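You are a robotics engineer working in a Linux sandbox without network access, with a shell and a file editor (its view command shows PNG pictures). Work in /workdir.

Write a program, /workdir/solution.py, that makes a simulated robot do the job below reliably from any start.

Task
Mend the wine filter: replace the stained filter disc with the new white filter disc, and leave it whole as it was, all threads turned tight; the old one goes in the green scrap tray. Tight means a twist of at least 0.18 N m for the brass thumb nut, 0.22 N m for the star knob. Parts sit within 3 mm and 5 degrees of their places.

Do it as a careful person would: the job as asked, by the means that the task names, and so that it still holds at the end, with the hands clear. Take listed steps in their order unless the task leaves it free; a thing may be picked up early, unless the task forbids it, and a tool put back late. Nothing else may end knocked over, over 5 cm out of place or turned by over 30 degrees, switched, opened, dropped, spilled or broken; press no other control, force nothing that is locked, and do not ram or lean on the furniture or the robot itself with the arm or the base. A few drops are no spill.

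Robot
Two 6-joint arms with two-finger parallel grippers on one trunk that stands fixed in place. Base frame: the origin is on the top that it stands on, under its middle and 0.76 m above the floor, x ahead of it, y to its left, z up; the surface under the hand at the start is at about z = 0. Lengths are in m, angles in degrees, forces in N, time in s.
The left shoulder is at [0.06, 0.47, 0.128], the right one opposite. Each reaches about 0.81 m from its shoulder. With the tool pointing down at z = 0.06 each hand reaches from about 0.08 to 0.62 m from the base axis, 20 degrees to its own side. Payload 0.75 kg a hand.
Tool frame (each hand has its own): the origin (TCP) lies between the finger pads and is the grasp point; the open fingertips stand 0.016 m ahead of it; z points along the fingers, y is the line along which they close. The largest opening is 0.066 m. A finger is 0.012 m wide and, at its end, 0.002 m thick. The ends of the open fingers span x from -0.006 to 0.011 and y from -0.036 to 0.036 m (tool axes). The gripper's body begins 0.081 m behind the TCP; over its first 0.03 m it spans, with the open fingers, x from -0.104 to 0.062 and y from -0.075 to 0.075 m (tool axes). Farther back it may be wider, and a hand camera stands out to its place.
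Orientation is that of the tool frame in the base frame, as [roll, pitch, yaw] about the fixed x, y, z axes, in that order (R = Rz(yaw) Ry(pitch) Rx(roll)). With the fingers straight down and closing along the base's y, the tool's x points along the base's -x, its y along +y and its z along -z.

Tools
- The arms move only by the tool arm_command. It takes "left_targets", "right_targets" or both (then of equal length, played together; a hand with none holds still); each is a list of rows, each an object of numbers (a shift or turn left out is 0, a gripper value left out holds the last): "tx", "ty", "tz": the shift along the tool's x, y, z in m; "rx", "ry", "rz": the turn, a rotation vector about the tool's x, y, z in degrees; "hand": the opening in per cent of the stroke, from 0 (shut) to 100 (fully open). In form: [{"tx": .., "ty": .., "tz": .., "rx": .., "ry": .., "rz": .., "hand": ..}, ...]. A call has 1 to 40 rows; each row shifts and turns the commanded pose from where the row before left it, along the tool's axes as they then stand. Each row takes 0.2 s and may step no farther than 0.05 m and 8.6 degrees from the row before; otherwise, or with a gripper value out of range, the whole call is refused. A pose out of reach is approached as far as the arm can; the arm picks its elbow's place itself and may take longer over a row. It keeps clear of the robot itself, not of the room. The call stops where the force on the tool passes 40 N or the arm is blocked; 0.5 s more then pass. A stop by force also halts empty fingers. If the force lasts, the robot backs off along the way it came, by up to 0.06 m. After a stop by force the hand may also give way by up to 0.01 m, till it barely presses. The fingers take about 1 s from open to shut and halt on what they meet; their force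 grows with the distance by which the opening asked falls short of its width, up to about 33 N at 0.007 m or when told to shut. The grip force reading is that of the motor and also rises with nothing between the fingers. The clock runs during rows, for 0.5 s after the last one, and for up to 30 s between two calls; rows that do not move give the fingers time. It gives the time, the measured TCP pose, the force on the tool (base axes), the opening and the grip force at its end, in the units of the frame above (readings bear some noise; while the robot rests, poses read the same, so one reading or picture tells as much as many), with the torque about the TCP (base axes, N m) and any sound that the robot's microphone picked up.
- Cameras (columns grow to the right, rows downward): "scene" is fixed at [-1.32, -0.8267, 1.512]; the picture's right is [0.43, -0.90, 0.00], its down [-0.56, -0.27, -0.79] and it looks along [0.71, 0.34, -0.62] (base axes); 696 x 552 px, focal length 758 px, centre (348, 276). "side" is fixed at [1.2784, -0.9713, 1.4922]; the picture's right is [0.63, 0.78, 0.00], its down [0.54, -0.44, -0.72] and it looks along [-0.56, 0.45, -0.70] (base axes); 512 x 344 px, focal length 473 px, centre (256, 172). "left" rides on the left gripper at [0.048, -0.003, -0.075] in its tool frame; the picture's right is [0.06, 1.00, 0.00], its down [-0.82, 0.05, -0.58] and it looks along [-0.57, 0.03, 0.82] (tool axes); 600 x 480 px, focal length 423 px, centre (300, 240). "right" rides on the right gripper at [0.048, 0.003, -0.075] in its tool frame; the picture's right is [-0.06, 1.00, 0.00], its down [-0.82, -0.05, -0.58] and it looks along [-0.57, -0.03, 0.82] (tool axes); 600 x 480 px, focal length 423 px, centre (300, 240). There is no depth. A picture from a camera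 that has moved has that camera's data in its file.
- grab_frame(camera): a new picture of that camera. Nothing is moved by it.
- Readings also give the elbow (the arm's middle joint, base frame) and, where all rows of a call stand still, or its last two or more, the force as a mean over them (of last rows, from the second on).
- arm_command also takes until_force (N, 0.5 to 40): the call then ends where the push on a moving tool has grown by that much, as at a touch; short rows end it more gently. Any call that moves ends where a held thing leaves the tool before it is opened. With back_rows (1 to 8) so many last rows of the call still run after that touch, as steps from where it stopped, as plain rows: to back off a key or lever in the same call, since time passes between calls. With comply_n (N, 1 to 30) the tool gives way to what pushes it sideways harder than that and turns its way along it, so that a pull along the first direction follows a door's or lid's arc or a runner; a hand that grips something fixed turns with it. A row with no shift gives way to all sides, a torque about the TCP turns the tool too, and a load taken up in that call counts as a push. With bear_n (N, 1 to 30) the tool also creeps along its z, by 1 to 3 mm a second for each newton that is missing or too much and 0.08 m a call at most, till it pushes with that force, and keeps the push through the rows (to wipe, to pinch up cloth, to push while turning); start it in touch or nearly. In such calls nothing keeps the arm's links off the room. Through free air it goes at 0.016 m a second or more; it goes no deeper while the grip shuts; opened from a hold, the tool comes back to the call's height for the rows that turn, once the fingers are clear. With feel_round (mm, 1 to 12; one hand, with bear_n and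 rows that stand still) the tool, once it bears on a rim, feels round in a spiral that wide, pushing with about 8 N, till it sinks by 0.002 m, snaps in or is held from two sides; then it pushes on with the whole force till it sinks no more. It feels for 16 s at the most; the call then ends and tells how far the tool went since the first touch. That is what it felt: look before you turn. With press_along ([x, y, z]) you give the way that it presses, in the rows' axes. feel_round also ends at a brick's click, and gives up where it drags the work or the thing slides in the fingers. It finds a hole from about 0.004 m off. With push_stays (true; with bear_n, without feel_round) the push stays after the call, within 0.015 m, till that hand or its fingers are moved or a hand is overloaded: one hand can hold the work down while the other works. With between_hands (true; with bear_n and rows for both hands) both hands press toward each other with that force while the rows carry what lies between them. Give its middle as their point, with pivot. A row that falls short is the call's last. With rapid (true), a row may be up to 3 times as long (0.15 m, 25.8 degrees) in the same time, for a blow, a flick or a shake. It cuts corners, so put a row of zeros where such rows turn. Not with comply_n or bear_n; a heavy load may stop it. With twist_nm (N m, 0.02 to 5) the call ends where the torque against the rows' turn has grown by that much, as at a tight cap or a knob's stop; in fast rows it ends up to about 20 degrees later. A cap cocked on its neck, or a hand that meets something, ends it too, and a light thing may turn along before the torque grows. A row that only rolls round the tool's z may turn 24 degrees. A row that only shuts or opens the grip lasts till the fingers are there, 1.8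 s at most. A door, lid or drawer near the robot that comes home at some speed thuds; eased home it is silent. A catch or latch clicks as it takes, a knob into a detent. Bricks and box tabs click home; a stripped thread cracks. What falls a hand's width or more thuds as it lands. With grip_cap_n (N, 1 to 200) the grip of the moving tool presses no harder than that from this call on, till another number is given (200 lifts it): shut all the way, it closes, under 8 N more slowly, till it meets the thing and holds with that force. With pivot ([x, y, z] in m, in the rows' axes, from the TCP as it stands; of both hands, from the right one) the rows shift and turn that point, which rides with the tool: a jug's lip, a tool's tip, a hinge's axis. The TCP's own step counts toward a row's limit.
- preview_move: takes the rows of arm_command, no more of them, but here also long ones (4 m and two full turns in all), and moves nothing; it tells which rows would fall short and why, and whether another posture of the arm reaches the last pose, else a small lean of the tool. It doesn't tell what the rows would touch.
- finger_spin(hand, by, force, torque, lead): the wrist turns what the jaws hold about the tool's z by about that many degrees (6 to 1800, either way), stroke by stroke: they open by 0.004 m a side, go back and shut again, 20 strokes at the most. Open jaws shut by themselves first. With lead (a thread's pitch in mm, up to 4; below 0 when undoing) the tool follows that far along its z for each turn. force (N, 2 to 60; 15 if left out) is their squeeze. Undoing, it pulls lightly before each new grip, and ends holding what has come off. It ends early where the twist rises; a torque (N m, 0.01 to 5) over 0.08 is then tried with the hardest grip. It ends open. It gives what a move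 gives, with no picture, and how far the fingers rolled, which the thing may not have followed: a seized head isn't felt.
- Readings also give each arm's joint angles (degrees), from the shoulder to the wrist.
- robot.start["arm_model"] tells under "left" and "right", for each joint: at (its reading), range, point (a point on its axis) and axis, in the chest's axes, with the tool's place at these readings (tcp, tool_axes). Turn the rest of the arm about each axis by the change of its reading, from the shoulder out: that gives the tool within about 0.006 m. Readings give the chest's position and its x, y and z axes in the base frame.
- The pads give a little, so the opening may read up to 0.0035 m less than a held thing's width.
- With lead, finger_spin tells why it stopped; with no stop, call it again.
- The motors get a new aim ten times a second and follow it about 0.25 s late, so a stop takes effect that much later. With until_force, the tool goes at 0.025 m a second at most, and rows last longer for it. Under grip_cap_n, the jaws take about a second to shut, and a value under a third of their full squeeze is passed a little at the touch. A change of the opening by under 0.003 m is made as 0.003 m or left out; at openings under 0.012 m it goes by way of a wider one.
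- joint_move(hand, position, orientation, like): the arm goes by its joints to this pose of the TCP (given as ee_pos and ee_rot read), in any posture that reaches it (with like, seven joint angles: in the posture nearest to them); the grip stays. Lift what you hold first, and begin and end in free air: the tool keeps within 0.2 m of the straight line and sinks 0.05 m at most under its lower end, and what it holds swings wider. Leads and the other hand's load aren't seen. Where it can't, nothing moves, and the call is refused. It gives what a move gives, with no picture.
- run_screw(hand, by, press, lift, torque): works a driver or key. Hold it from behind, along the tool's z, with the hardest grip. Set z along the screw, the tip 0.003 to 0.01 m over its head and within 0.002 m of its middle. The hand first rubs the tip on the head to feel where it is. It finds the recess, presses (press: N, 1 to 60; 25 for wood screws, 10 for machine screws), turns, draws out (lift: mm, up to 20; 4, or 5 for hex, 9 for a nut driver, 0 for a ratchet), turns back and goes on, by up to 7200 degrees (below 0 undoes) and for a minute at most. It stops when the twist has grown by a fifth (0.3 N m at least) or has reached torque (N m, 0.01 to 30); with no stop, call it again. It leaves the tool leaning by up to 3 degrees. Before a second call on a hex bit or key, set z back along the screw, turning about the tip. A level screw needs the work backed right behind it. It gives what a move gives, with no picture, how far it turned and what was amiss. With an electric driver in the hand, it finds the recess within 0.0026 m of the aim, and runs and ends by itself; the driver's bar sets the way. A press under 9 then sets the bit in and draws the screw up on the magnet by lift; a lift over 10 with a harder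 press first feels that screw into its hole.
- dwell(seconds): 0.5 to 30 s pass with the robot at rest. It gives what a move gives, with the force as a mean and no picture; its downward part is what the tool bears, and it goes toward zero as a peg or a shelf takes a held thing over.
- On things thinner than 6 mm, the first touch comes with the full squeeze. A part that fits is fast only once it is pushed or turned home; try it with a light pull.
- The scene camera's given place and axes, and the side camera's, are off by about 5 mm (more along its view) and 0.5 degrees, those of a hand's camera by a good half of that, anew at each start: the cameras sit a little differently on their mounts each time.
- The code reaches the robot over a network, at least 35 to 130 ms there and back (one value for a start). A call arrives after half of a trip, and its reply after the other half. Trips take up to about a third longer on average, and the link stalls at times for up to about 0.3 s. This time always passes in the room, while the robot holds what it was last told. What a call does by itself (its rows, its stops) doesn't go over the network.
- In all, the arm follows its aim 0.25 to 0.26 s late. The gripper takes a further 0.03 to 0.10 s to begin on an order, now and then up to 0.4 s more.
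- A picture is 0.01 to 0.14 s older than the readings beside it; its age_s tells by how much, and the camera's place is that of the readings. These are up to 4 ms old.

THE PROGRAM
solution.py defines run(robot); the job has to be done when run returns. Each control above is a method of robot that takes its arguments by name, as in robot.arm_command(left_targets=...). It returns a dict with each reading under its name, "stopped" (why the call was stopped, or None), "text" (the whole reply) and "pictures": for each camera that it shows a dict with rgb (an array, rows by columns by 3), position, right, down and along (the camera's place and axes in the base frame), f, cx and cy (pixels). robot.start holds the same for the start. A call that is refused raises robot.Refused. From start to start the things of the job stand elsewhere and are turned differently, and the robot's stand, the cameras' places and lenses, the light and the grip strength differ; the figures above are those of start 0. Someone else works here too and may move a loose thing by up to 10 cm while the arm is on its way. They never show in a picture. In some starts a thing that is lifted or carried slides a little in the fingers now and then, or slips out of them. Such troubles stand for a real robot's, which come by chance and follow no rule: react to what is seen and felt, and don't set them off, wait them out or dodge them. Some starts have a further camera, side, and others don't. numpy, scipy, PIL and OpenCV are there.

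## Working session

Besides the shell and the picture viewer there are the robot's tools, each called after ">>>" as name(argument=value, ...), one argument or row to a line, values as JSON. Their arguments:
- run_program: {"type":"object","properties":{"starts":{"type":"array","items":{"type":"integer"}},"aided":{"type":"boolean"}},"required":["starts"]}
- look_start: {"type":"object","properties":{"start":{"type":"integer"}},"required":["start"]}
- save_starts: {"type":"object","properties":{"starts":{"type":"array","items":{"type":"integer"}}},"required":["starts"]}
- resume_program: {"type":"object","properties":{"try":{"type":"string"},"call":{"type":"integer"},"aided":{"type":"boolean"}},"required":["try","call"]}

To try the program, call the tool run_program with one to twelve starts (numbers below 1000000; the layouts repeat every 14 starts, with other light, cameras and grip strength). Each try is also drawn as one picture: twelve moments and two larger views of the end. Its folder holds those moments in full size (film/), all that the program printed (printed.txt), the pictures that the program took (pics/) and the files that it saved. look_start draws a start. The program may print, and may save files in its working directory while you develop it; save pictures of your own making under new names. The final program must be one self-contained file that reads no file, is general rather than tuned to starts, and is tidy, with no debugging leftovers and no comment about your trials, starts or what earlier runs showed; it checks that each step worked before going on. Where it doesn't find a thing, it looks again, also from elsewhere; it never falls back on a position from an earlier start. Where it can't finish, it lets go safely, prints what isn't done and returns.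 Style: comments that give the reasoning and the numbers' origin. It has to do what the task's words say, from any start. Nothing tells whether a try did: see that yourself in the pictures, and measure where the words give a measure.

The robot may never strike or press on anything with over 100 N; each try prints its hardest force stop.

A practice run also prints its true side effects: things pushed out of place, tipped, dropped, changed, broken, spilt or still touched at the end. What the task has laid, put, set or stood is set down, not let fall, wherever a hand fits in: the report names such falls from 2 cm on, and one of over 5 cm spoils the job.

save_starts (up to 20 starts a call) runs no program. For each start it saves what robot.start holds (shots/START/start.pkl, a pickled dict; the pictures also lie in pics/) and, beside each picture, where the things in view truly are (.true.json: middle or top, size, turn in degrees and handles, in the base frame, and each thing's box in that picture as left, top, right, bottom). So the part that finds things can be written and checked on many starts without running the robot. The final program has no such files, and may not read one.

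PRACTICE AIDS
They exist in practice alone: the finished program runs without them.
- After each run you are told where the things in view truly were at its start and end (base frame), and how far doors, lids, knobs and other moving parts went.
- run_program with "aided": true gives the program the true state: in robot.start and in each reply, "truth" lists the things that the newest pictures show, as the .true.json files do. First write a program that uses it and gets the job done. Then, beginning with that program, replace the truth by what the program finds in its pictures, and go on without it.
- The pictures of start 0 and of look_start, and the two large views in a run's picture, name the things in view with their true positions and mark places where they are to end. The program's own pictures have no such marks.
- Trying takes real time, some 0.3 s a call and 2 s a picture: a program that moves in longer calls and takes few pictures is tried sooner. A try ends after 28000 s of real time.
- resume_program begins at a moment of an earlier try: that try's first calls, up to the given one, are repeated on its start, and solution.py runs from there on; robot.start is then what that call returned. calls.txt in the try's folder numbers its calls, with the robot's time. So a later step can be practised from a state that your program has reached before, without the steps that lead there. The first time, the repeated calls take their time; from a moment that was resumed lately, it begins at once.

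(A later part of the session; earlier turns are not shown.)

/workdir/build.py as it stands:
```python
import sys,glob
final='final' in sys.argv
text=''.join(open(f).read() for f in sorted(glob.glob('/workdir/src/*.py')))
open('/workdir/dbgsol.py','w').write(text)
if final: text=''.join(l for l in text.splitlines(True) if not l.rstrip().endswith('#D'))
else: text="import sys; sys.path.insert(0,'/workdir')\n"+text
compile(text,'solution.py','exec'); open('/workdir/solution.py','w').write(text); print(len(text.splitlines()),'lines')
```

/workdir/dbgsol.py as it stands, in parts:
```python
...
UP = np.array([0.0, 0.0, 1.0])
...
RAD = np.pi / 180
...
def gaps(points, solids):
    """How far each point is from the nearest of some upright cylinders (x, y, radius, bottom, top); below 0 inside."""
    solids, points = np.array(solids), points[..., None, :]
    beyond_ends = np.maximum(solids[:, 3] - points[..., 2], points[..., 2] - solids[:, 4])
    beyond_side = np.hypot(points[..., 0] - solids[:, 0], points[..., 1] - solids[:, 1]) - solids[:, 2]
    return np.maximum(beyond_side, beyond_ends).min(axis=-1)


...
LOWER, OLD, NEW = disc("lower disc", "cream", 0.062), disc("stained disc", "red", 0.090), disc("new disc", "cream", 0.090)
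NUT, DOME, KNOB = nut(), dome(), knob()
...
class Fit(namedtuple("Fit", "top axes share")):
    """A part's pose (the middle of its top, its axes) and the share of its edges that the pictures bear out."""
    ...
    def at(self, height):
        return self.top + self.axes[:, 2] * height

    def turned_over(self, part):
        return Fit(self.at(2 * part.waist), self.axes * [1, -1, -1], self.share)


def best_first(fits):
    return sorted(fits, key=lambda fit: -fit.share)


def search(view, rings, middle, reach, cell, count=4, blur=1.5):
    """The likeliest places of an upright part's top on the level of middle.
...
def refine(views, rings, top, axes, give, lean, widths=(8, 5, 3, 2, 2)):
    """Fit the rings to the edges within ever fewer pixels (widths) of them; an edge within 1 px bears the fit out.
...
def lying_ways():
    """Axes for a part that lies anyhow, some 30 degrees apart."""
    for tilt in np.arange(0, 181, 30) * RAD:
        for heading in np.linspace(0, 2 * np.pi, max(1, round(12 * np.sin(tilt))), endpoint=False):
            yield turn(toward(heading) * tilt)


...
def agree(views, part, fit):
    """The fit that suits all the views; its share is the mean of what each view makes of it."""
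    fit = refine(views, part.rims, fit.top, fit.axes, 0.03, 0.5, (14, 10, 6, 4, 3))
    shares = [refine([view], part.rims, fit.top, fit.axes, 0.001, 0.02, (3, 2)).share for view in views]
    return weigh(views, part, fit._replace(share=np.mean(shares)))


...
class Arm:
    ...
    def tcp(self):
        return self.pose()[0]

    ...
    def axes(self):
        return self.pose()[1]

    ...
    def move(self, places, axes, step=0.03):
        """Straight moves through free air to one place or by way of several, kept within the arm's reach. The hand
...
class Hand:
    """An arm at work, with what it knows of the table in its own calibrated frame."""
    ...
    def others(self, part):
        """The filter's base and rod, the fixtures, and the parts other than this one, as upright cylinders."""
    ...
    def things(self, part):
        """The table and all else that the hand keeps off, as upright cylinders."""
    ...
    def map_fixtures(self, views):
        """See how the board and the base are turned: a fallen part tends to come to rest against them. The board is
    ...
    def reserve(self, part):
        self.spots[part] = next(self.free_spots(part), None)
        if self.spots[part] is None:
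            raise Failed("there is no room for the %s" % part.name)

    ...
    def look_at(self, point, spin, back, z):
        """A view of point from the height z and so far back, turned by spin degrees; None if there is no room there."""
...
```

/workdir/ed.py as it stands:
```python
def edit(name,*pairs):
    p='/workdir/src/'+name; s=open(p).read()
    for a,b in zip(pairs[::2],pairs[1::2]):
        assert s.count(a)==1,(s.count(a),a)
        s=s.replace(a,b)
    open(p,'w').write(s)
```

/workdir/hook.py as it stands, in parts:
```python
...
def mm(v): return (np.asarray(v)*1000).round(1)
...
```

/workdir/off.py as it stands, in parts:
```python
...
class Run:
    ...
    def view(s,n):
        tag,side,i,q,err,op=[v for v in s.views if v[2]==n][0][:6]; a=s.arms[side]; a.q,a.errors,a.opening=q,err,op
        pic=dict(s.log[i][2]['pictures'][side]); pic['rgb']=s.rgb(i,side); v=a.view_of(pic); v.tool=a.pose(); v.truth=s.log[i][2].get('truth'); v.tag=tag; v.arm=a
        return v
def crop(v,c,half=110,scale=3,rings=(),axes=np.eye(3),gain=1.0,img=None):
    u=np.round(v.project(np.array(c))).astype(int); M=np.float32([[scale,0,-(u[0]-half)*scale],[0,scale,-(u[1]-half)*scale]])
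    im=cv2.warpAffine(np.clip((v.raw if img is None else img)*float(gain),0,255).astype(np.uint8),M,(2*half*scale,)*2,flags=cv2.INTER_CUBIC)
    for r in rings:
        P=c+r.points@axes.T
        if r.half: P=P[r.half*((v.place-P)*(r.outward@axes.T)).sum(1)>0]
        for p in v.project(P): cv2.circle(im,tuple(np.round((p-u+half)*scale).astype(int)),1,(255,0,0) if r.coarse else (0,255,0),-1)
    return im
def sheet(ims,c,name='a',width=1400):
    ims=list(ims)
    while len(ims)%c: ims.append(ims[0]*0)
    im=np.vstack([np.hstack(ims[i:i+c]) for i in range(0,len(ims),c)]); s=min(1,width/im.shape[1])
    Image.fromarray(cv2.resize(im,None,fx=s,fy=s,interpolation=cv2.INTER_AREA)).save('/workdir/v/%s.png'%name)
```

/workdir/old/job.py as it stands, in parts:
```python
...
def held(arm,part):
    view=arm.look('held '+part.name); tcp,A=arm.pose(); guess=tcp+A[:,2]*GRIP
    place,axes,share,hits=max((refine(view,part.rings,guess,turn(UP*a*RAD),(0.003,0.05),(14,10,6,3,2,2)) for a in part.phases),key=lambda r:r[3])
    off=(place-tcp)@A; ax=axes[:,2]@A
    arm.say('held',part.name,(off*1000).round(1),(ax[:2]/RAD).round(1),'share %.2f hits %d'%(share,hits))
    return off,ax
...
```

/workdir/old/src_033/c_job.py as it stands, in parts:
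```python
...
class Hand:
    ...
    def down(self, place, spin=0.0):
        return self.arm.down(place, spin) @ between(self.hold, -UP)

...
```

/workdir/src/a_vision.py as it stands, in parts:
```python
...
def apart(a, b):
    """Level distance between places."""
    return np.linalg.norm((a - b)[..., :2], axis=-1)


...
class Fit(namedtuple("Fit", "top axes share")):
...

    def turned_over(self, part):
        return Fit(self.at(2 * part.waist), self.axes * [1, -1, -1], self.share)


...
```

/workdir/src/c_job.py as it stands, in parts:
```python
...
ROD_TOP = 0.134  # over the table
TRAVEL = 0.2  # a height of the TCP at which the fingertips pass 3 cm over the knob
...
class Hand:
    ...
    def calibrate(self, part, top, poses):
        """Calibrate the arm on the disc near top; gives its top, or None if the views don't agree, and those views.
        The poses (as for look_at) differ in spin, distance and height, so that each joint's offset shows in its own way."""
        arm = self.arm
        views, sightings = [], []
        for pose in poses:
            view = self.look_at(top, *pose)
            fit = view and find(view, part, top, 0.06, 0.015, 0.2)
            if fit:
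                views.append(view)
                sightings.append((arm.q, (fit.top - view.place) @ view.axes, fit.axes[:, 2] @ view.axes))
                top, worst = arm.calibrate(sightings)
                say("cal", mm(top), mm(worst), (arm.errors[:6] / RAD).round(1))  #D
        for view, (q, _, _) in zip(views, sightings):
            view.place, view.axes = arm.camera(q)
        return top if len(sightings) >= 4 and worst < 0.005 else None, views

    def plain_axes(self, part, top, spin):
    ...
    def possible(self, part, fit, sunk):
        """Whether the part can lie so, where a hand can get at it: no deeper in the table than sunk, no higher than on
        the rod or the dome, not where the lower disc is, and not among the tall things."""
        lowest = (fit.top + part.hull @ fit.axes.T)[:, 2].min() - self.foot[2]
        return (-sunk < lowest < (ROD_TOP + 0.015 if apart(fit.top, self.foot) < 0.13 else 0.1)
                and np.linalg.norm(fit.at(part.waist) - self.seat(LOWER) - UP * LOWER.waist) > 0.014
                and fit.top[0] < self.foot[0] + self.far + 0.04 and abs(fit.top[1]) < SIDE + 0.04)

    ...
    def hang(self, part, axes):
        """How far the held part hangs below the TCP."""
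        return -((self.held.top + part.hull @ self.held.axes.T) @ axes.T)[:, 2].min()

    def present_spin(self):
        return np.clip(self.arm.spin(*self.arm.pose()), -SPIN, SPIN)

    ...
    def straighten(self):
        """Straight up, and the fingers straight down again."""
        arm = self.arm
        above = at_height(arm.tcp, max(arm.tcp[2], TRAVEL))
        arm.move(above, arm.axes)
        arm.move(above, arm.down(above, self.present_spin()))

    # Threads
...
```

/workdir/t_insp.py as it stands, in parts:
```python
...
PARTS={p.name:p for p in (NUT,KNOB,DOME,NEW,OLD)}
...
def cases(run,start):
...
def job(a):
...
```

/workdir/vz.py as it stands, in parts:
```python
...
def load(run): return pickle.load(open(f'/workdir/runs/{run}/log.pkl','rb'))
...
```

```bash
cd /workdir && grep -n "def inspect" -A28 src/c_job.py && grep "^111" insp50.txt | sed 's/, / /g' | cut -c1-100 | head -12
```

```text
216:    def inspect(self, part, point):
217-        """The pose of a part that lies anyhow at point, from three sides; None if it isn't that part."""
218-        z = max(point[2] + 0.11, TRAVEL)
219-        views = (self.look_at(point, spin, 0.04 + 0.7 * (z - point[2]), z) for spin in (0, 70, -70, 130, -130, 35, -35))
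220-        # A view counts only if nothing is in the way from 3 cm off point on: even the clear dome fades what is behind it.
221-        views = (view for view in views if view and gaps(np.linspace(point, view.place, 40)[6:], self.others(part)).min() > 0)
222-        views = list(islice(views, 3))
223-        if len(views) < 2:
224-            return None
225-        for view in views:
226-            view.things = self.others(part)
227-        fits = [agree(views, part, fit) for view in views for fit in find_lying(view, part, point, 0.045, 2)[:3]]
228-        fits += [agree(views, part, fit.turned_over(part)) for fit in best_first(fits)[:2]]
229-        # The dome's faint edges are the easiest to mistake, so more of them have to fit.
230-        fits = [fit for fit in fits if fit.share > (0.65 if part is DOME else 0.55) and self.possible(part, fit, 0.005)]
231-        say("  inspect", part.name, [(mm(f.at(-part.height / 2)).tolist(), round(f.tilt / RAD), f.share.round(2).item()) for f in best_first(fits)[:3]])  #D
232-        things = self.things(part)
233-
234-        def merit(fit):
235-            # A part rests on something. The nut looks the same from both ends: it counts as lying the way it was last
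236-            # known to.
237-            rests = abs(gaps(fit.top + part.hull @ fit.axes.T, things).min()) < 0.004
238-            return fit.share + 0.08 * rests + 0.2 * (part is NUT and fit.axes[:, 2] @ self.astray.get(part, UP) > 0)
239-
240-        return max(fits, key=merit, default=None)
241-
242-    def seek(self, part):
243-        """The pose of a part that isn't where or as it was left. It is looked for at the height of the table and of the
244-        filter, and the two likeliest things in each view are inspected."""
111  nut [334] v3 | old ([179 144 14] 88 0.68) | new ([180 144 13] 87 0.66) | true ([176 143 15] 90)
111  nut [380] v3 | old ([407 283 16] 91 0.66) | new ([407 283 16] 89 0.63) | true ([404 283 15] 90)
111  nut [424] v3 | old ([417 276 17] 92 0.77) | new ([417 276 17] 89 0.75) | true ([414 276 15] 90)
111  nut [494] v0 | old None | new None | true ([160 152 15] 90)
111  nut [503] v3 | old None | new None | true ([160 152 15] 90)
111  nut [514] v0 | old None | new None | true ([160 152 15] 90)
111  nut [526] v0 | old None | new None | true ([160 152 15] 90)
111  nut [538] v0 | old None | new None | true ([160 152 15] 90)
111  nut [547] v3 | old None | new None | true ([160 152 15] 90)
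111  nut [560] v3 | old None | new None | true ([160 152 15] 90)
111  nut [572] v0 | old None | new None | true ([160 152 15] 90)
111  nut [581] v3 | old None | new None | true ([160 152 15] 90)
```

```bash
cd /workdir && python3 - <<'E'
from ed import edit
edit('c_job.py','''        fits += [agree(views, part, fit.turned_over(part)) for fit in best_first(fits)[:2]]
''','''        # One view alone may get the place right and the axis wrong, so every way of lying is tried there with all views.
        fits += [agree(views, part, Fit(best.at(part.waist) - axes[:, 2] * part.waist, axes, 0.0))
                 for best in best_first(fits)[:1] if best.share > 0.4 for axes in lying_ways()]
        fits += [agree(views, part, fit.turned_over(part)) for fit in best_first(fits)[:2]]
''')
E
python3 build.py; cp insp50.txt insp50a.txt; time python3 t_insp.py 50 > insp50.txt; grep -c "old None | new None" insp50.txt; python3 - <<'E'
import re,numpy as np
for a,b in zip(open('/workdir/insp50a.txt'),open('/workdir/insp50.txt')):
    g=lambda l:(lambda m:m and (np.array(eval(m.group(1))),min(int(m.group(2)),180-int(m.group(2))),float(m.group(3))))(re.search(r'new \((\[.*?\]), (\d+), ([\d.]+)',l))
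    x,y=g(a),g(b)
    if (x is None)!=(y is None) or x and (abs(x[1]-y[1])>4 or abs(x[0]-y[0]).max()>1): print(b.split('|')[0],x,'->',y,b.split('|')[-1].strip())
E
```

```text
1591 lines
114
108  nut [375] v2  None -> (array([171, 204,  17]), 90, 0.68) true ([169, 203, 15], 90)
109  nut [396] v2  (array([140,  97,   7]), 0, 0.77) -> (array([140,  97,   8]), 5, 0.9) true ([142, 99, 8], 180)
114  nut [916] v3  (array([256, 128,  15]), 31, 0.58) -> (array([256, 127,  16]), 89, 0.67) true ([253, 125, 15], 90)
114  nut [1334] v3  (array([256, 127,  16]), 31, 0.63) -> (array([256, 127,  16]), 86, 0.67) true ([253, 125, 15], 90)
114  nut [1535] v3  (array([256, 128,  15]), 28, 0.56) -> (array([256, 127,  16]), 87, 0.71) true ([253, 125, 15], 90)
114  nut [1547] v3  (array([256, 127,  16]), 27, 0.59) -> (array([256, 127,  16]), 85, 0.69) true ([253, 125, 15], 90)
114  nut [1613] v3  (array([256, 127,  16]), 29, 0.61) -> (array([256, 127,  16]), 86, 0.74) true ([253, 125, 15], 90)
114  nut [1819] v3  (array([244, 132,  15]), 50, 0.57) -> (array([244, 130,  16]), 41, 0.69) true ([239, 128, 15], 139)
116  nut [636] v3  None -> (array([280, 123,  18]), 40, 0.76) true ([284, 124, 16], 40)
real	2m59.788s
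user	5m40.344s
sys	0m5.821s
```

```bash
cd /workdir && cat > t_cover.py <<'E'
# how many clear inspection views does a nut on the table get?
import pickle,sys
import dbgsol as S
from dbgsol import *
class R: start=pickle.load(open('/workdir/shots/1/start.pkl','rb'))
S.find_heading=lambda v,m,r,y,arms: np.pi/4 if arms==4 else np.pi/2
SP=eval(sys.argv[1])
for foot,stack in (([.245,-.007],[LOWER,OLD]),([.145,.043],[LOWER,OLD]),([.245,.043],[LOWER,NEW,NUT,DOME])):
    h=Hand(R,'left',.29); h.foot=np.r_[foot,0]; h.board=h.foot+[.025,.215,0]; h.stack=stack; h.map_fixtures([])
    for p in (DOME,KNOB,NUT): h.reserve(p)
    part=KNOB if NUT in stack else NUT
    for p in (DOME,KNOB):
        if p not in stack and p is not part: h.places[p]=h.spots[p]+UP*p.height
    class V: pass
    def travel(tcp,axes,height=0): h.at=tcp+axes@h.arm.camera_place
    def look(): v=V(); v.place=h.at; return v
    h.travel,h.arm.look=travel,look
    print(foot,{p.name:mm(s) for p,s in h.spots.items()})
    for x in np.arange(.5,-.01,-.025):
        row=''
        for y in np.arange(.4,-.2,-.0125):
            pt=np.array([x,y,.012])
            if gaps(pt,h.things(part)[1:])<.008: row+='.'; continue
            vs=[h.look_at(pt,s,.04+.7*(.2-.012),.2) for s in SP]
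            n=sum(bool(v) and gaps(np.linspace(pt,v.place,40)[6:],h.others(part)).min()>0 for v in vs); row+=str(n) if n<3 else ' '
        print('%4d|%s|'%(round(x*1000),row))
E
python3 t_cover.py "(0,70,-70,130,-130,35,-35)"
```

```text
[0.245, -0.007] {'dome': array([ 92. , 175.3,   0. ]), 'star knob': array([425.3, 173.3,   0. ]), 'thumb nut': array([412.5, 283.1,   0. ])}
 500|                                                 |
 475|                                                 |
 450|                  ..                             |
 425|                .....                            |
 400|                  ..                             |
 375|                                                 |
 350|          ............                           |
 325|         ..............       ......             |
 300|         ..............    ............          |
 275|         ..............   ..............         |
 250|         .............. ..................       |
 225|         ..............   ..............         |
 200|         ..............    ............          |
 175|                             .........           |
 150|               .......                           |
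 125|             ...........2                        |
 100|             ...........22                       |
  75|            2...........                         |
  50|            22.........        ...        2222221|
  25|             2   ... 22      .......2211111111111|
   0|                            .........111111111110|
[0.145, 0.043] {'dome': array([330.1,  75.6,   0. ]), 'star knob': array([ 19.7, 192.4,   0. ]), 'thumb nut': array([325.3, 223.3,   0. ])}
 500|222222222                                        |
 475|22                                               |
 450|                                                 |
 425|                        2222                     |
 400|                      222..01122                 |
 375|                      .........22                |
 350|2222                 ...........2                |
 325|22                   ...........                 |
 300|                     ...........2                |
 275|222                    .......                   |
 250|222222............                               |
 225|  222..............       ......                 |
 200|     ..............    ............              |
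 175|     ..............   ..............             |
 150|     .............. ..................           |
 125|     ..............   ..............             |
 100|     ..............    ............              |
  75|                         .........               |
  50|                               ...        2222221|
  25|               ....          .......2211111111111|
   0|                ...         .........111111111110|
[0.245, 0.043] {'dome': array([101. , 163.8,   0. ]), 'star knob': array([387.9, 125.5,   0. ]), 'thumb nut': array([425.3, 223.3,   0. ])}
 500|                                                 |
 475|                                                 |
 450|                                                 |
 425|                                                 |
 400|                                                 |
 375|                                                 |
 350|      ............                               |
 325|     ..............       ......                 |
 300|     ..............    ............              |
 275|     ..............   ..............             |
 250|     .............. ..................2          |
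 225|     ..............   ..............12           |
 200|     ..............    ............22            |
 175|                         .........222            |
 150|                              2                  |
 125|                                                 |
 100|                                                 |
  75|                                                 |
  50|                               ...        2222221|
  25|                             .......2211111111111|
   0|                            .........111111111110|
```

```bash
cd /workdir && python3 - <<'E'
from ed import edit
edit('c_job.py','''        arm.move(above, arm.axes)
        arm.move(above, arm.down(above, self.present_spin()))
''','''        if arm.tcp[2] < TRAVEL - 0.015:
            arm.move(above, arm.axes)
        arm.move(above, arm.down(above, self.present_spin()))
''','''        return top if len(sightings) >= 4 and worst < 0.005 else None, views
''','''        # Half a pixel is under 1 mm at the disc: a miss of 3 mm means a false sighting, or that the disc was moved.
        return top if len(sightings) >= 4 and worst < 0.003 else None, views
''')
E
python3 build.py; for d in runs/0[34]*; do [ -f $d/dbg.txt ] && grep -E " inspect (star|dome|new)" $d/dbg.txt | awk -v r=${d:5:3} '{print r, $4}'; done | sort | uniq -c | awk '{printf "%s:%s:%s  ",$2,$3,$1}'; echo; for d in runs/0[345]*; do [ -f $d/dbg.txt ] && grep " cal " $d/dbg.txt | sed 's/.*\] \([0-9.]*\) \[.*/\1/' | sort -n | tail -1; done | sort -n | tail -8 | tr '\n' ' '
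```

```text
1593 lines
034:star:2  035:star:3  037:new:1  038:dome:3  042:dome:79  042:new:9  042:star:20  043:dome:19  043:new:7  043:star:34  047:dome:1  
1.2 1.3 1.4 1.6 1.6 1.7 1.8 3.6 
```

```bash
cd /workdir && timeout 560 python3 t_insp.py 42 43 > insp42.txt; grep -c "old None | new None" insp42.txt; python3 - <<'E'
import re,numpy as np
n=0
for l in open('/workdir/insp42.txt'):
    g=lambda k:(lambda m:m and (np.array(eval(m.group(1))),int(m.group(2)),m.group(3)))(re.search(k+r' \((\[.*?\]), (\d+),? ?([\d.]*)',l))
    if '|' not in l: continue
    o,w,t=g('old'),g('new'),g('true')
    if o is None and w is None: continue
    f=(lambda a:min(a,180-a)) if ' nut' in l else (lambda a:a)
    if o and w and abs(o[0]-w[0]).max()<=2 and abs(f(o[1])-f(w[1]))<=5: n+=1; continue
    print(l.strip().replace(', ',' '))
print('same',n)
E
```

```text
89
42 dome [317] v3 | old None | new ([138 44 77] 0 0.9) | true ([142 44 78] 0)
42 dome [426] v3 | old ([754 503 73] 132 0.68) | new None | true ([142 44 78] 0)
43 dome [226] v0 | old ([-6 -76 122] 78 0.76) | new None | true ([233 5 96] 19)
43 dome [297] v3 | old ([221 22 174] 160 0.93) | new ([241 0 96] 20 0.91) | true ([233 5 96] 19)
43 dome [941] v3 | old ([122 167 131] 180 0.95) | new ([122 167 47] 0 0.95) | true ([117 173 48] 0)
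45 dome [205] v3 | old ([130 114 132] 180 0.95) | new ([129 113 49] 0 0.89) | true ([135 117 48] 0)
46 dome [242] v3 | old ([-116 334 132] 180 0.86) | new ([-116 334 49] 0 0.73) | true ([-111 335 48] 0)
47  nut [302] v3 | old None | new ([363 223 8] 1 0.82) | true ([362 222 8] 180)
47  nut [630] v3 | old ([418 303 16] 92 0.66) | new ([417 304 16] 16 0.66) | true ([416 302 15] 90)
49 dome [243] v3 | old ([23 127 131] 180 0.94) | new ([24 128 47] 2 0.93) | true ([27 130 48] 0)
52 knob [150] v2 | old None | new ([266 106 36] 56 0.66) | true ([624 226 17] 52)
53 dome [829] v3 | old ([3 -6 61] 106 0.67) | new None | true ([51 99 51] 162)
58 dome [246] v3 | old None | new ([166 89 66] 20 0.91) | true ([163 87 66] 20)
58 dome [267] v3 | old None | new ([166 89 66] 20 0.91) | true ([163 87 66] 20)
58 knob [912] v2 | old None | new ([319 66 15] 1 0.56) | true ([316 65 14] 0)
58 knob [933] v2 | old None | new ([319 66 15] 1 0.59) | true ([316 65 14] 0)
58 knob [944] v2 | old None | new ([318 66 15] 3 0.59) | true ([316 65 14] 0)
58 knob [965] v2 | old None | new ([319 66 15] 1 0.56) | true ([316 65 14] 0)
58 knob [986] v2 | old None | new ([319 67 15] 1 0.58) | true ([316 65 14] 0)
58 knob [1007] v2 | old None | new ([318 66 15] 3 0.56) | true ([316 65 14] 0)
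59  nut [814] v3 | old ([239 -10 98] 179 0.67) | new None | true ([245 -6 97] 0)
62 disc [475] v3 | old ([153 107 81] 60 0.82) | new None | true ([154 66 49] 4)
same 74
```

```bash
cd /workdir && cat > t_one.py <<'E'
from t_insp import *
import hook; hook.VERBOSE=False
ims=[]
for run,start,n in eval(sys.argv[1]):
    for c in cases(run,str(start)):
        if c[4][:1]==[n]:
            keep={}
            old=S.Hand.possible
            def poss(h,part,fit,sunk):
                r=old(h,part,fit,sunk)
                if r: keep.setdefault('f',[]).append((fit,gaps(fit.top+part.hull@fit.axes.T,h.others(part)).min(),gaps(fit.top+part.hull@fit.axes.T,h.things(part)).min()))
                keep['h']=h; return r
            S.Hand.possible=poss; print(job(c)); S.Hand.possible=old
            part=PARTS[c[2]]; R=Run(run,str(start)); views=[R.view(k) for k in c[4]]
            for v in views: v.things=keep['h'].others(part)
            seen=set()
            for f,g,g2 in sorted(keep['f'],key=lambda x:-x[0].share):
                if round(f.tilt/RAD/8) in seen: continue
                seen.add(round(f.tilt/RAD/8)); print('  ',mm(f.at(-part.height/2)),round(f.tilt/RAD),round(f.share,2),'gap',mm(g),mm(g2),[refine([v],part.rims,f.top,f.axes,0.001,0.02,(3,2)).share.round(2).item() for v in views])
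            f=best_first([x[0] for x in keep['f']])[0]
            ims+=[crop(v,f.top,50,4,part.rims,f.axes,1.5) for v in views]
sheet(ims,3,width=1100)
E
ls -d runs/04[23]_start47 runs/04[23]_start52; python3 t_one.py "[(42,47,630),(42,52,150)]" 2>&1 | tail -20
```

```text
runs/042_start47
runs/042_start52
47  nut [630] v3 | old ([418, 303, 16], 92, 0.66) | new ([417, 304, 16], 16, 0.66) | true ([416, 302, 15], 90)
   [417.4 303.5  16.1] 16 0.66 gap 59.2 3.7 [0.41, 0.76, 0.81]
   [417.5 303.6  16.1] 164 0.66 gap 59.3 3.7 [0.41, 0.76, 0.81]
   [417.6 303.2  16.2] 91 0.65 gap 57.9 -0.3 [0.8, 0.71, 0.44]
   [417.6 303.5  16. ] 163 0.62 gap 59.0 3.3 [0.39, 0.69, 0.76]
   [417.5 303.5  15.9] 84 0.61 gap 58.5 -1.2 [0.52, 0.8, 0.52]
   [417.2 303.3  15.9] 12 0.59 gap 58.4 4.5 [0.42, 0.7, 0.66]
   [417.4 303.4  16. ] 96 0.59 gap 58.3 -1.0 [0.52, 0.75, 0.5]
   [417.8 304.   16.1] 33 0.57 gap 59.1 0.4 [0.51, 0.53, 0.69]
52 knob [150] v2 | old None | new ([266, 106, 36], 56, 0.66) | true ([624, 226, 17], 52)
Traceback (most recent call last):
  File "/workdir/t_one.py", line 19, in <module>
    seen.add(round(f.tilt/RAD/8)); print('  ',mm(f.at(-part.height/2)),round(f.tilt/RAD),round(f.share,2),'gap',mm(g),mm(g2),[refine([v],part.rims,f.top,f.axes,0.001,0.02,(3,2)).share.round(2).item() for v in views])
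                                                                                                                              ^^^^^^^^^^^^^^^^^^^^^^^^^^^^^^^^^^^^^^^^^^^^^^^^^^^^^^^^^^^^^^^
AttributeError: 'float' object has no attribute 'round'
```

View /workdir/v/a.png

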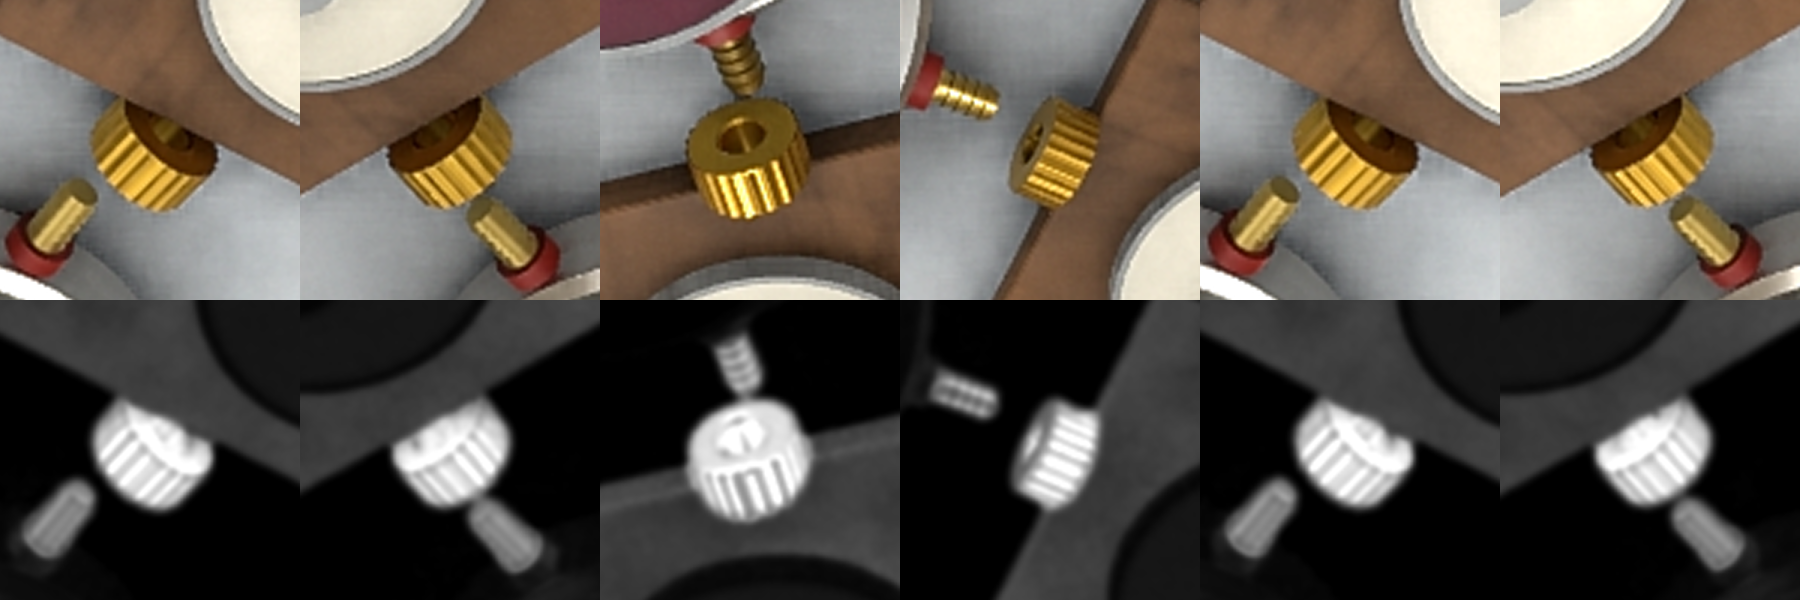

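```bash
cd /workdir && sed -i 's/\.share\.round(2)\.item() for v in views/.share for v in views/; s/mm(g2),\[refine/mm(g2),np.round([refine/; s/\.share for v in views\])$/.share for v in views],2))/' t_one.py && python3 t_one.py "[(42,47,630),(42,52,150)]" 2>&1 | tail -6
```

```text
   [417.5 303.5  15.9] 84 0.61 gap 58.5 -1.2 [0.52 0.8  0.52]
   [417.2 303.3  15.9] 12 0.59 gap 58.4 4.5 [0.42 0.7  0.66]
   [417.4 303.4  16. ] 96 0.59 gap 58.3 -1.0 [0.52 0.75 0.5 ]
   [417.8 304.   16.1] 33 0.57 gap 59.1 0.4 [0.51 0.53 0.69]
52 knob [150] v2 | old None | new ([266, 106, 36], 56, 0.66) | true ([624, 226, 17], 52)
   [266.1 106.   35.8] 56 0.66 gap -15.9 -15.9 [0.49 0.84 0.  ]
```

View /workdir/v/a.png

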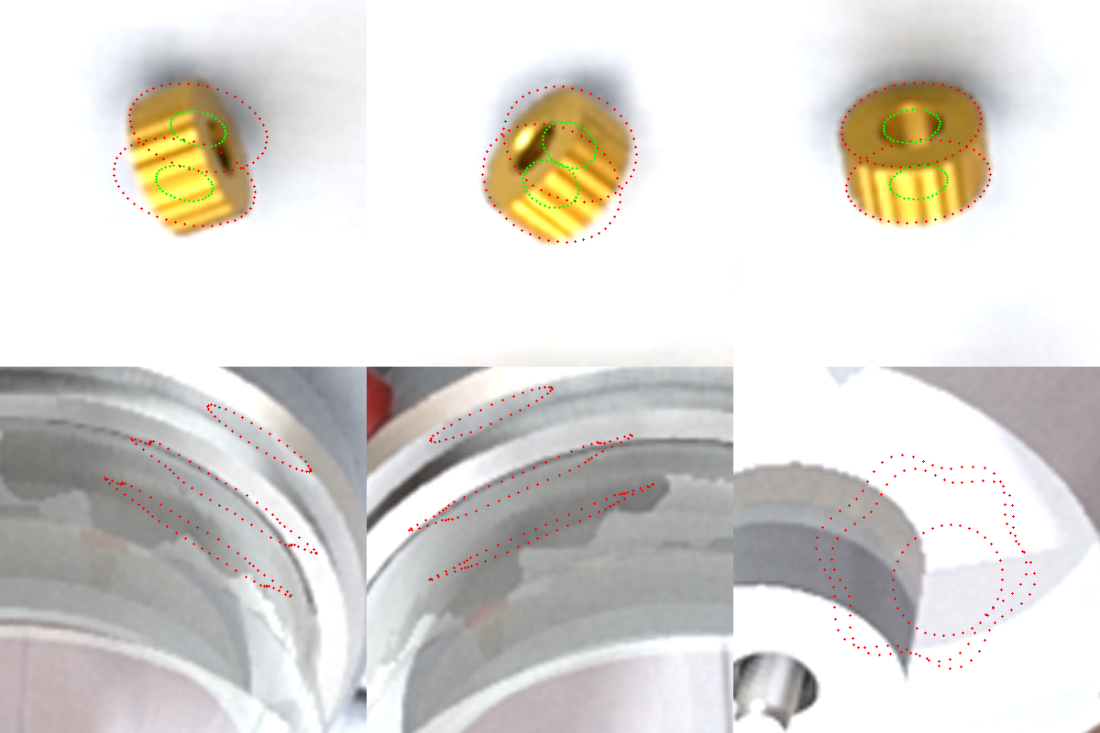

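```bash
cd /workdir && python3 - <<'E'
from ed import edit
edit('c_job.py','''            # A part rests on something. The nut looks the same from both ends: it counts as lying the way it was last
            # known to.
            rests = abs(gaps(fit.top + part.hull @ fit.axes.T, things).min()) < 0.004
            return fit.share + 0.08 * rests + 0.2 * (part is NUT and fit.axes[:, 2] @ self.astray.get(part, UP) > 0)
''','''            # A part rests on something, most likely on points round its middle rather than to one side. The nut looks the
            # same from both ends: it counts as lying the way it was last known to.
            gap = gaps(fit.hull(part), things)
            steady = apart(fit.hull(part)[gap < gap.min() + 0.003].mean(axis=0), fit.at(part.waist)) < part.radius / 2
            same_way = part is NUT and fit.axes[:, 2] @ self.astray.get(part, UP) > 0
            return fit.share + 0.08 * (abs(gap.min()) < 0.004) * (1 + steady) + 0.2 * same_way
''','''        """Whether the part can lie so, where a hand can get at it: no deeper in the table than sunk, no higher than on
        the rod or the dome, not where the lower disc is, and not among the tall things."""
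        lowest = (fit.top + part.hull @ fit.axes.T)[:, 2].min() - self.foot[2]
        return (-sunk < lowest < (ROD_TOP + 0.015 if apart(fit.top, self.foot) < 0.13 else 0.1)
''','''        """Whether the part can lie so, where a hand can get at it: no deeper in the table than sunk (3 mm more in other
        things, whose shapes are rough), no higher than on the rod or the dome, not where the lower disc is, and not among
        the tall things."""
        lowest = fit.hull(part)[:, 2].min() - self.foot[2]
        return (-sunk < lowest < (ROD_TOP + 0.015 if apart(fit.top, self.foot) < 0.13 else 0.1)
                and gaps(fit.hull(part), self.others(part)).min() > -sunk - 0.003
''','''        return -((self.held.top + part.hull @ self.held.axes.T) @ axes.T)[:, 2].min()
''','''        return -(self.held.hull(part) @ axes.T)[:, 2].min()
''')
edit('a_vision.py','''    def turned_over(self, part):''','''    def hull(self, part):
        return self.top + part.hull @ self.axes.T

    def turned_over(self, part):''')
E
python3 build.py; cat > t_cmp.py <<'E'
import re,sys,numpy as np
n=0
for a,b in zip(open(sys.argv[1]),open(sys.argv[2])):
    if '|' not in a: continue
    g=lambda l:(lambda m:m and (np.array(eval(m.group(1))),int(m.group(2)),float(m.group(3))))(re.search(r'new \((\[.*?\]), (\d+), ([\d.]+)',l))
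    x,y=g(a),g(b); f=(lambda t:min(t,180-t)) if ' nut' in a else (lambda t:t); n+=1
    if (x is None)!=(y is None) or x and (abs(f(x[1])-f(y[1]))>4 or abs(x[0]-y[0]).max()>1): print(b.split('|')[0],x,'->',y,b.split('|')[-1].strip())
print(n)
E
cp insp42.txt insp42a.txt; cp insp50.txt insp50a.txt; (python3 t_insp.py 42 43 > insp42.txt; python3 t_insp.py 50 > insp50.txt; python3 t_cmp.py insp42a.txt insp42.txt; python3 t_cmp.py insp50a.txt insp50.txt)
```

```text
1600 lines
47  nut [630] v3  (array([417, 304,  16]), 16, 0.66) -> (array([418, 303,  16]), 90, 0.64) true ([416, 302, 15], 90)
52 knob [150] v2  (array([266, 106,  36]), 56, 0.66) -> None true ([624, 226, 17], 52)
185
192
```

```bash
cd /workdir && python3 - <<'E'
from ed import edit
edit('c_job.py','sunk (3 mm more in other','sunk (7 mm more in other','> -sunk - 0.003','> -sunk - 0.007')
E
python3 build.py && python3 t_one.py "[(42,47,630)]" | head -1; python3 - <<'E'
from t_insp import *
print([job(c) for c in cases(42,'52') if c[4][:1]==[150]])
E
python3 build.py final; awk 'length>130' solution.py | wc -l; grep -n -E "say\(|saw\(|hook|Proxy|\.raw|sys\.path|#D" solution.py; python3 -m pyflakes solution.py 2>&1 | head; python3 -c "import solution"; wc -l solution.py; head -30 mock.py; mkdir -p old/src_051 && cp src/*.py old/src_051/ && cp solution.py old/final_051.py
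```

```text
1600 lines
47  nut [630] v3 | old ([418, 303, 16], 92, 0.66) | new ([418, 303, 16], 90, 0.64) | true ([416, 302, 15], 90)
['52 knob [150] v2 | old None | new None | true ([624, 226, 17], 52)']
1564 lines
0
python3.13: No module named pyflakes
1564 solution.py
"""kinematic mock: ideal arm, truthful vision; reports reach failures and clipped moves"""
import sys,pickle,numpy as np,inspect
import dbgsol as S, hook
from dbgsol import *
start=pickle.load(open('/workdir/shots/1/start.pkl','rb'))
class R:
    Refused=RuntimeError
R.start=start
def caller(n=2): return sys._getframe(n).f_code.co_name
def trial(F,tray_off=(0.06,-0.24),verbose=False):
    F=np.r_[F,0]; notes=[]; truth={NEW:F+[.025,.215,.042]}
    for p in (LOWER,OLD,NUT,DOME,KNOB): truth[p]=F+UP*p.seat
    hands=Hand(R,'left',far=.29),Hand(R,'right',far=.2)
    low={'mast':9,'q5':9}
    def send(self,told,hand=None,still=1,**o):
        for q in told:
            self.rows_between(self.q_told,q); self.q_told=self.q=np.array(q)
            tcp,axes=self.pose(); pts=tcp+hand_points(.066)[0]@axes.T
            low['mast']=min(low['mast'],np.hypot(pts[:,0],pts[:,1]).min()); low['q5']=min(low['q5'],q[4])
            if np.any(q<self.limits.min(1)) or np.any(q>self.limits.max(1)): notes.append('limit')
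        if hand==100 and getattr(self,'part',None):
            h=[h for h in hands if h.arm is self][0]; truth[self.part]=h.places[self.part].copy(); self.part=None
        return True
    class V:
        def __init__(s,arm): s.place,s.axes=arm.camera(); s.arm=arm
        def sees(s,p,m):
            l=(p-s.place)@s.axes; u=423*l[:2]/l[2]; r=423*m/l[2]
            return l[2]>0 and abs(u[0])+r<300 and abs(u[1])+r<240
    def find(view,part,guess,reach,*a,**k):
        if caller()=='in_hand': return None
```

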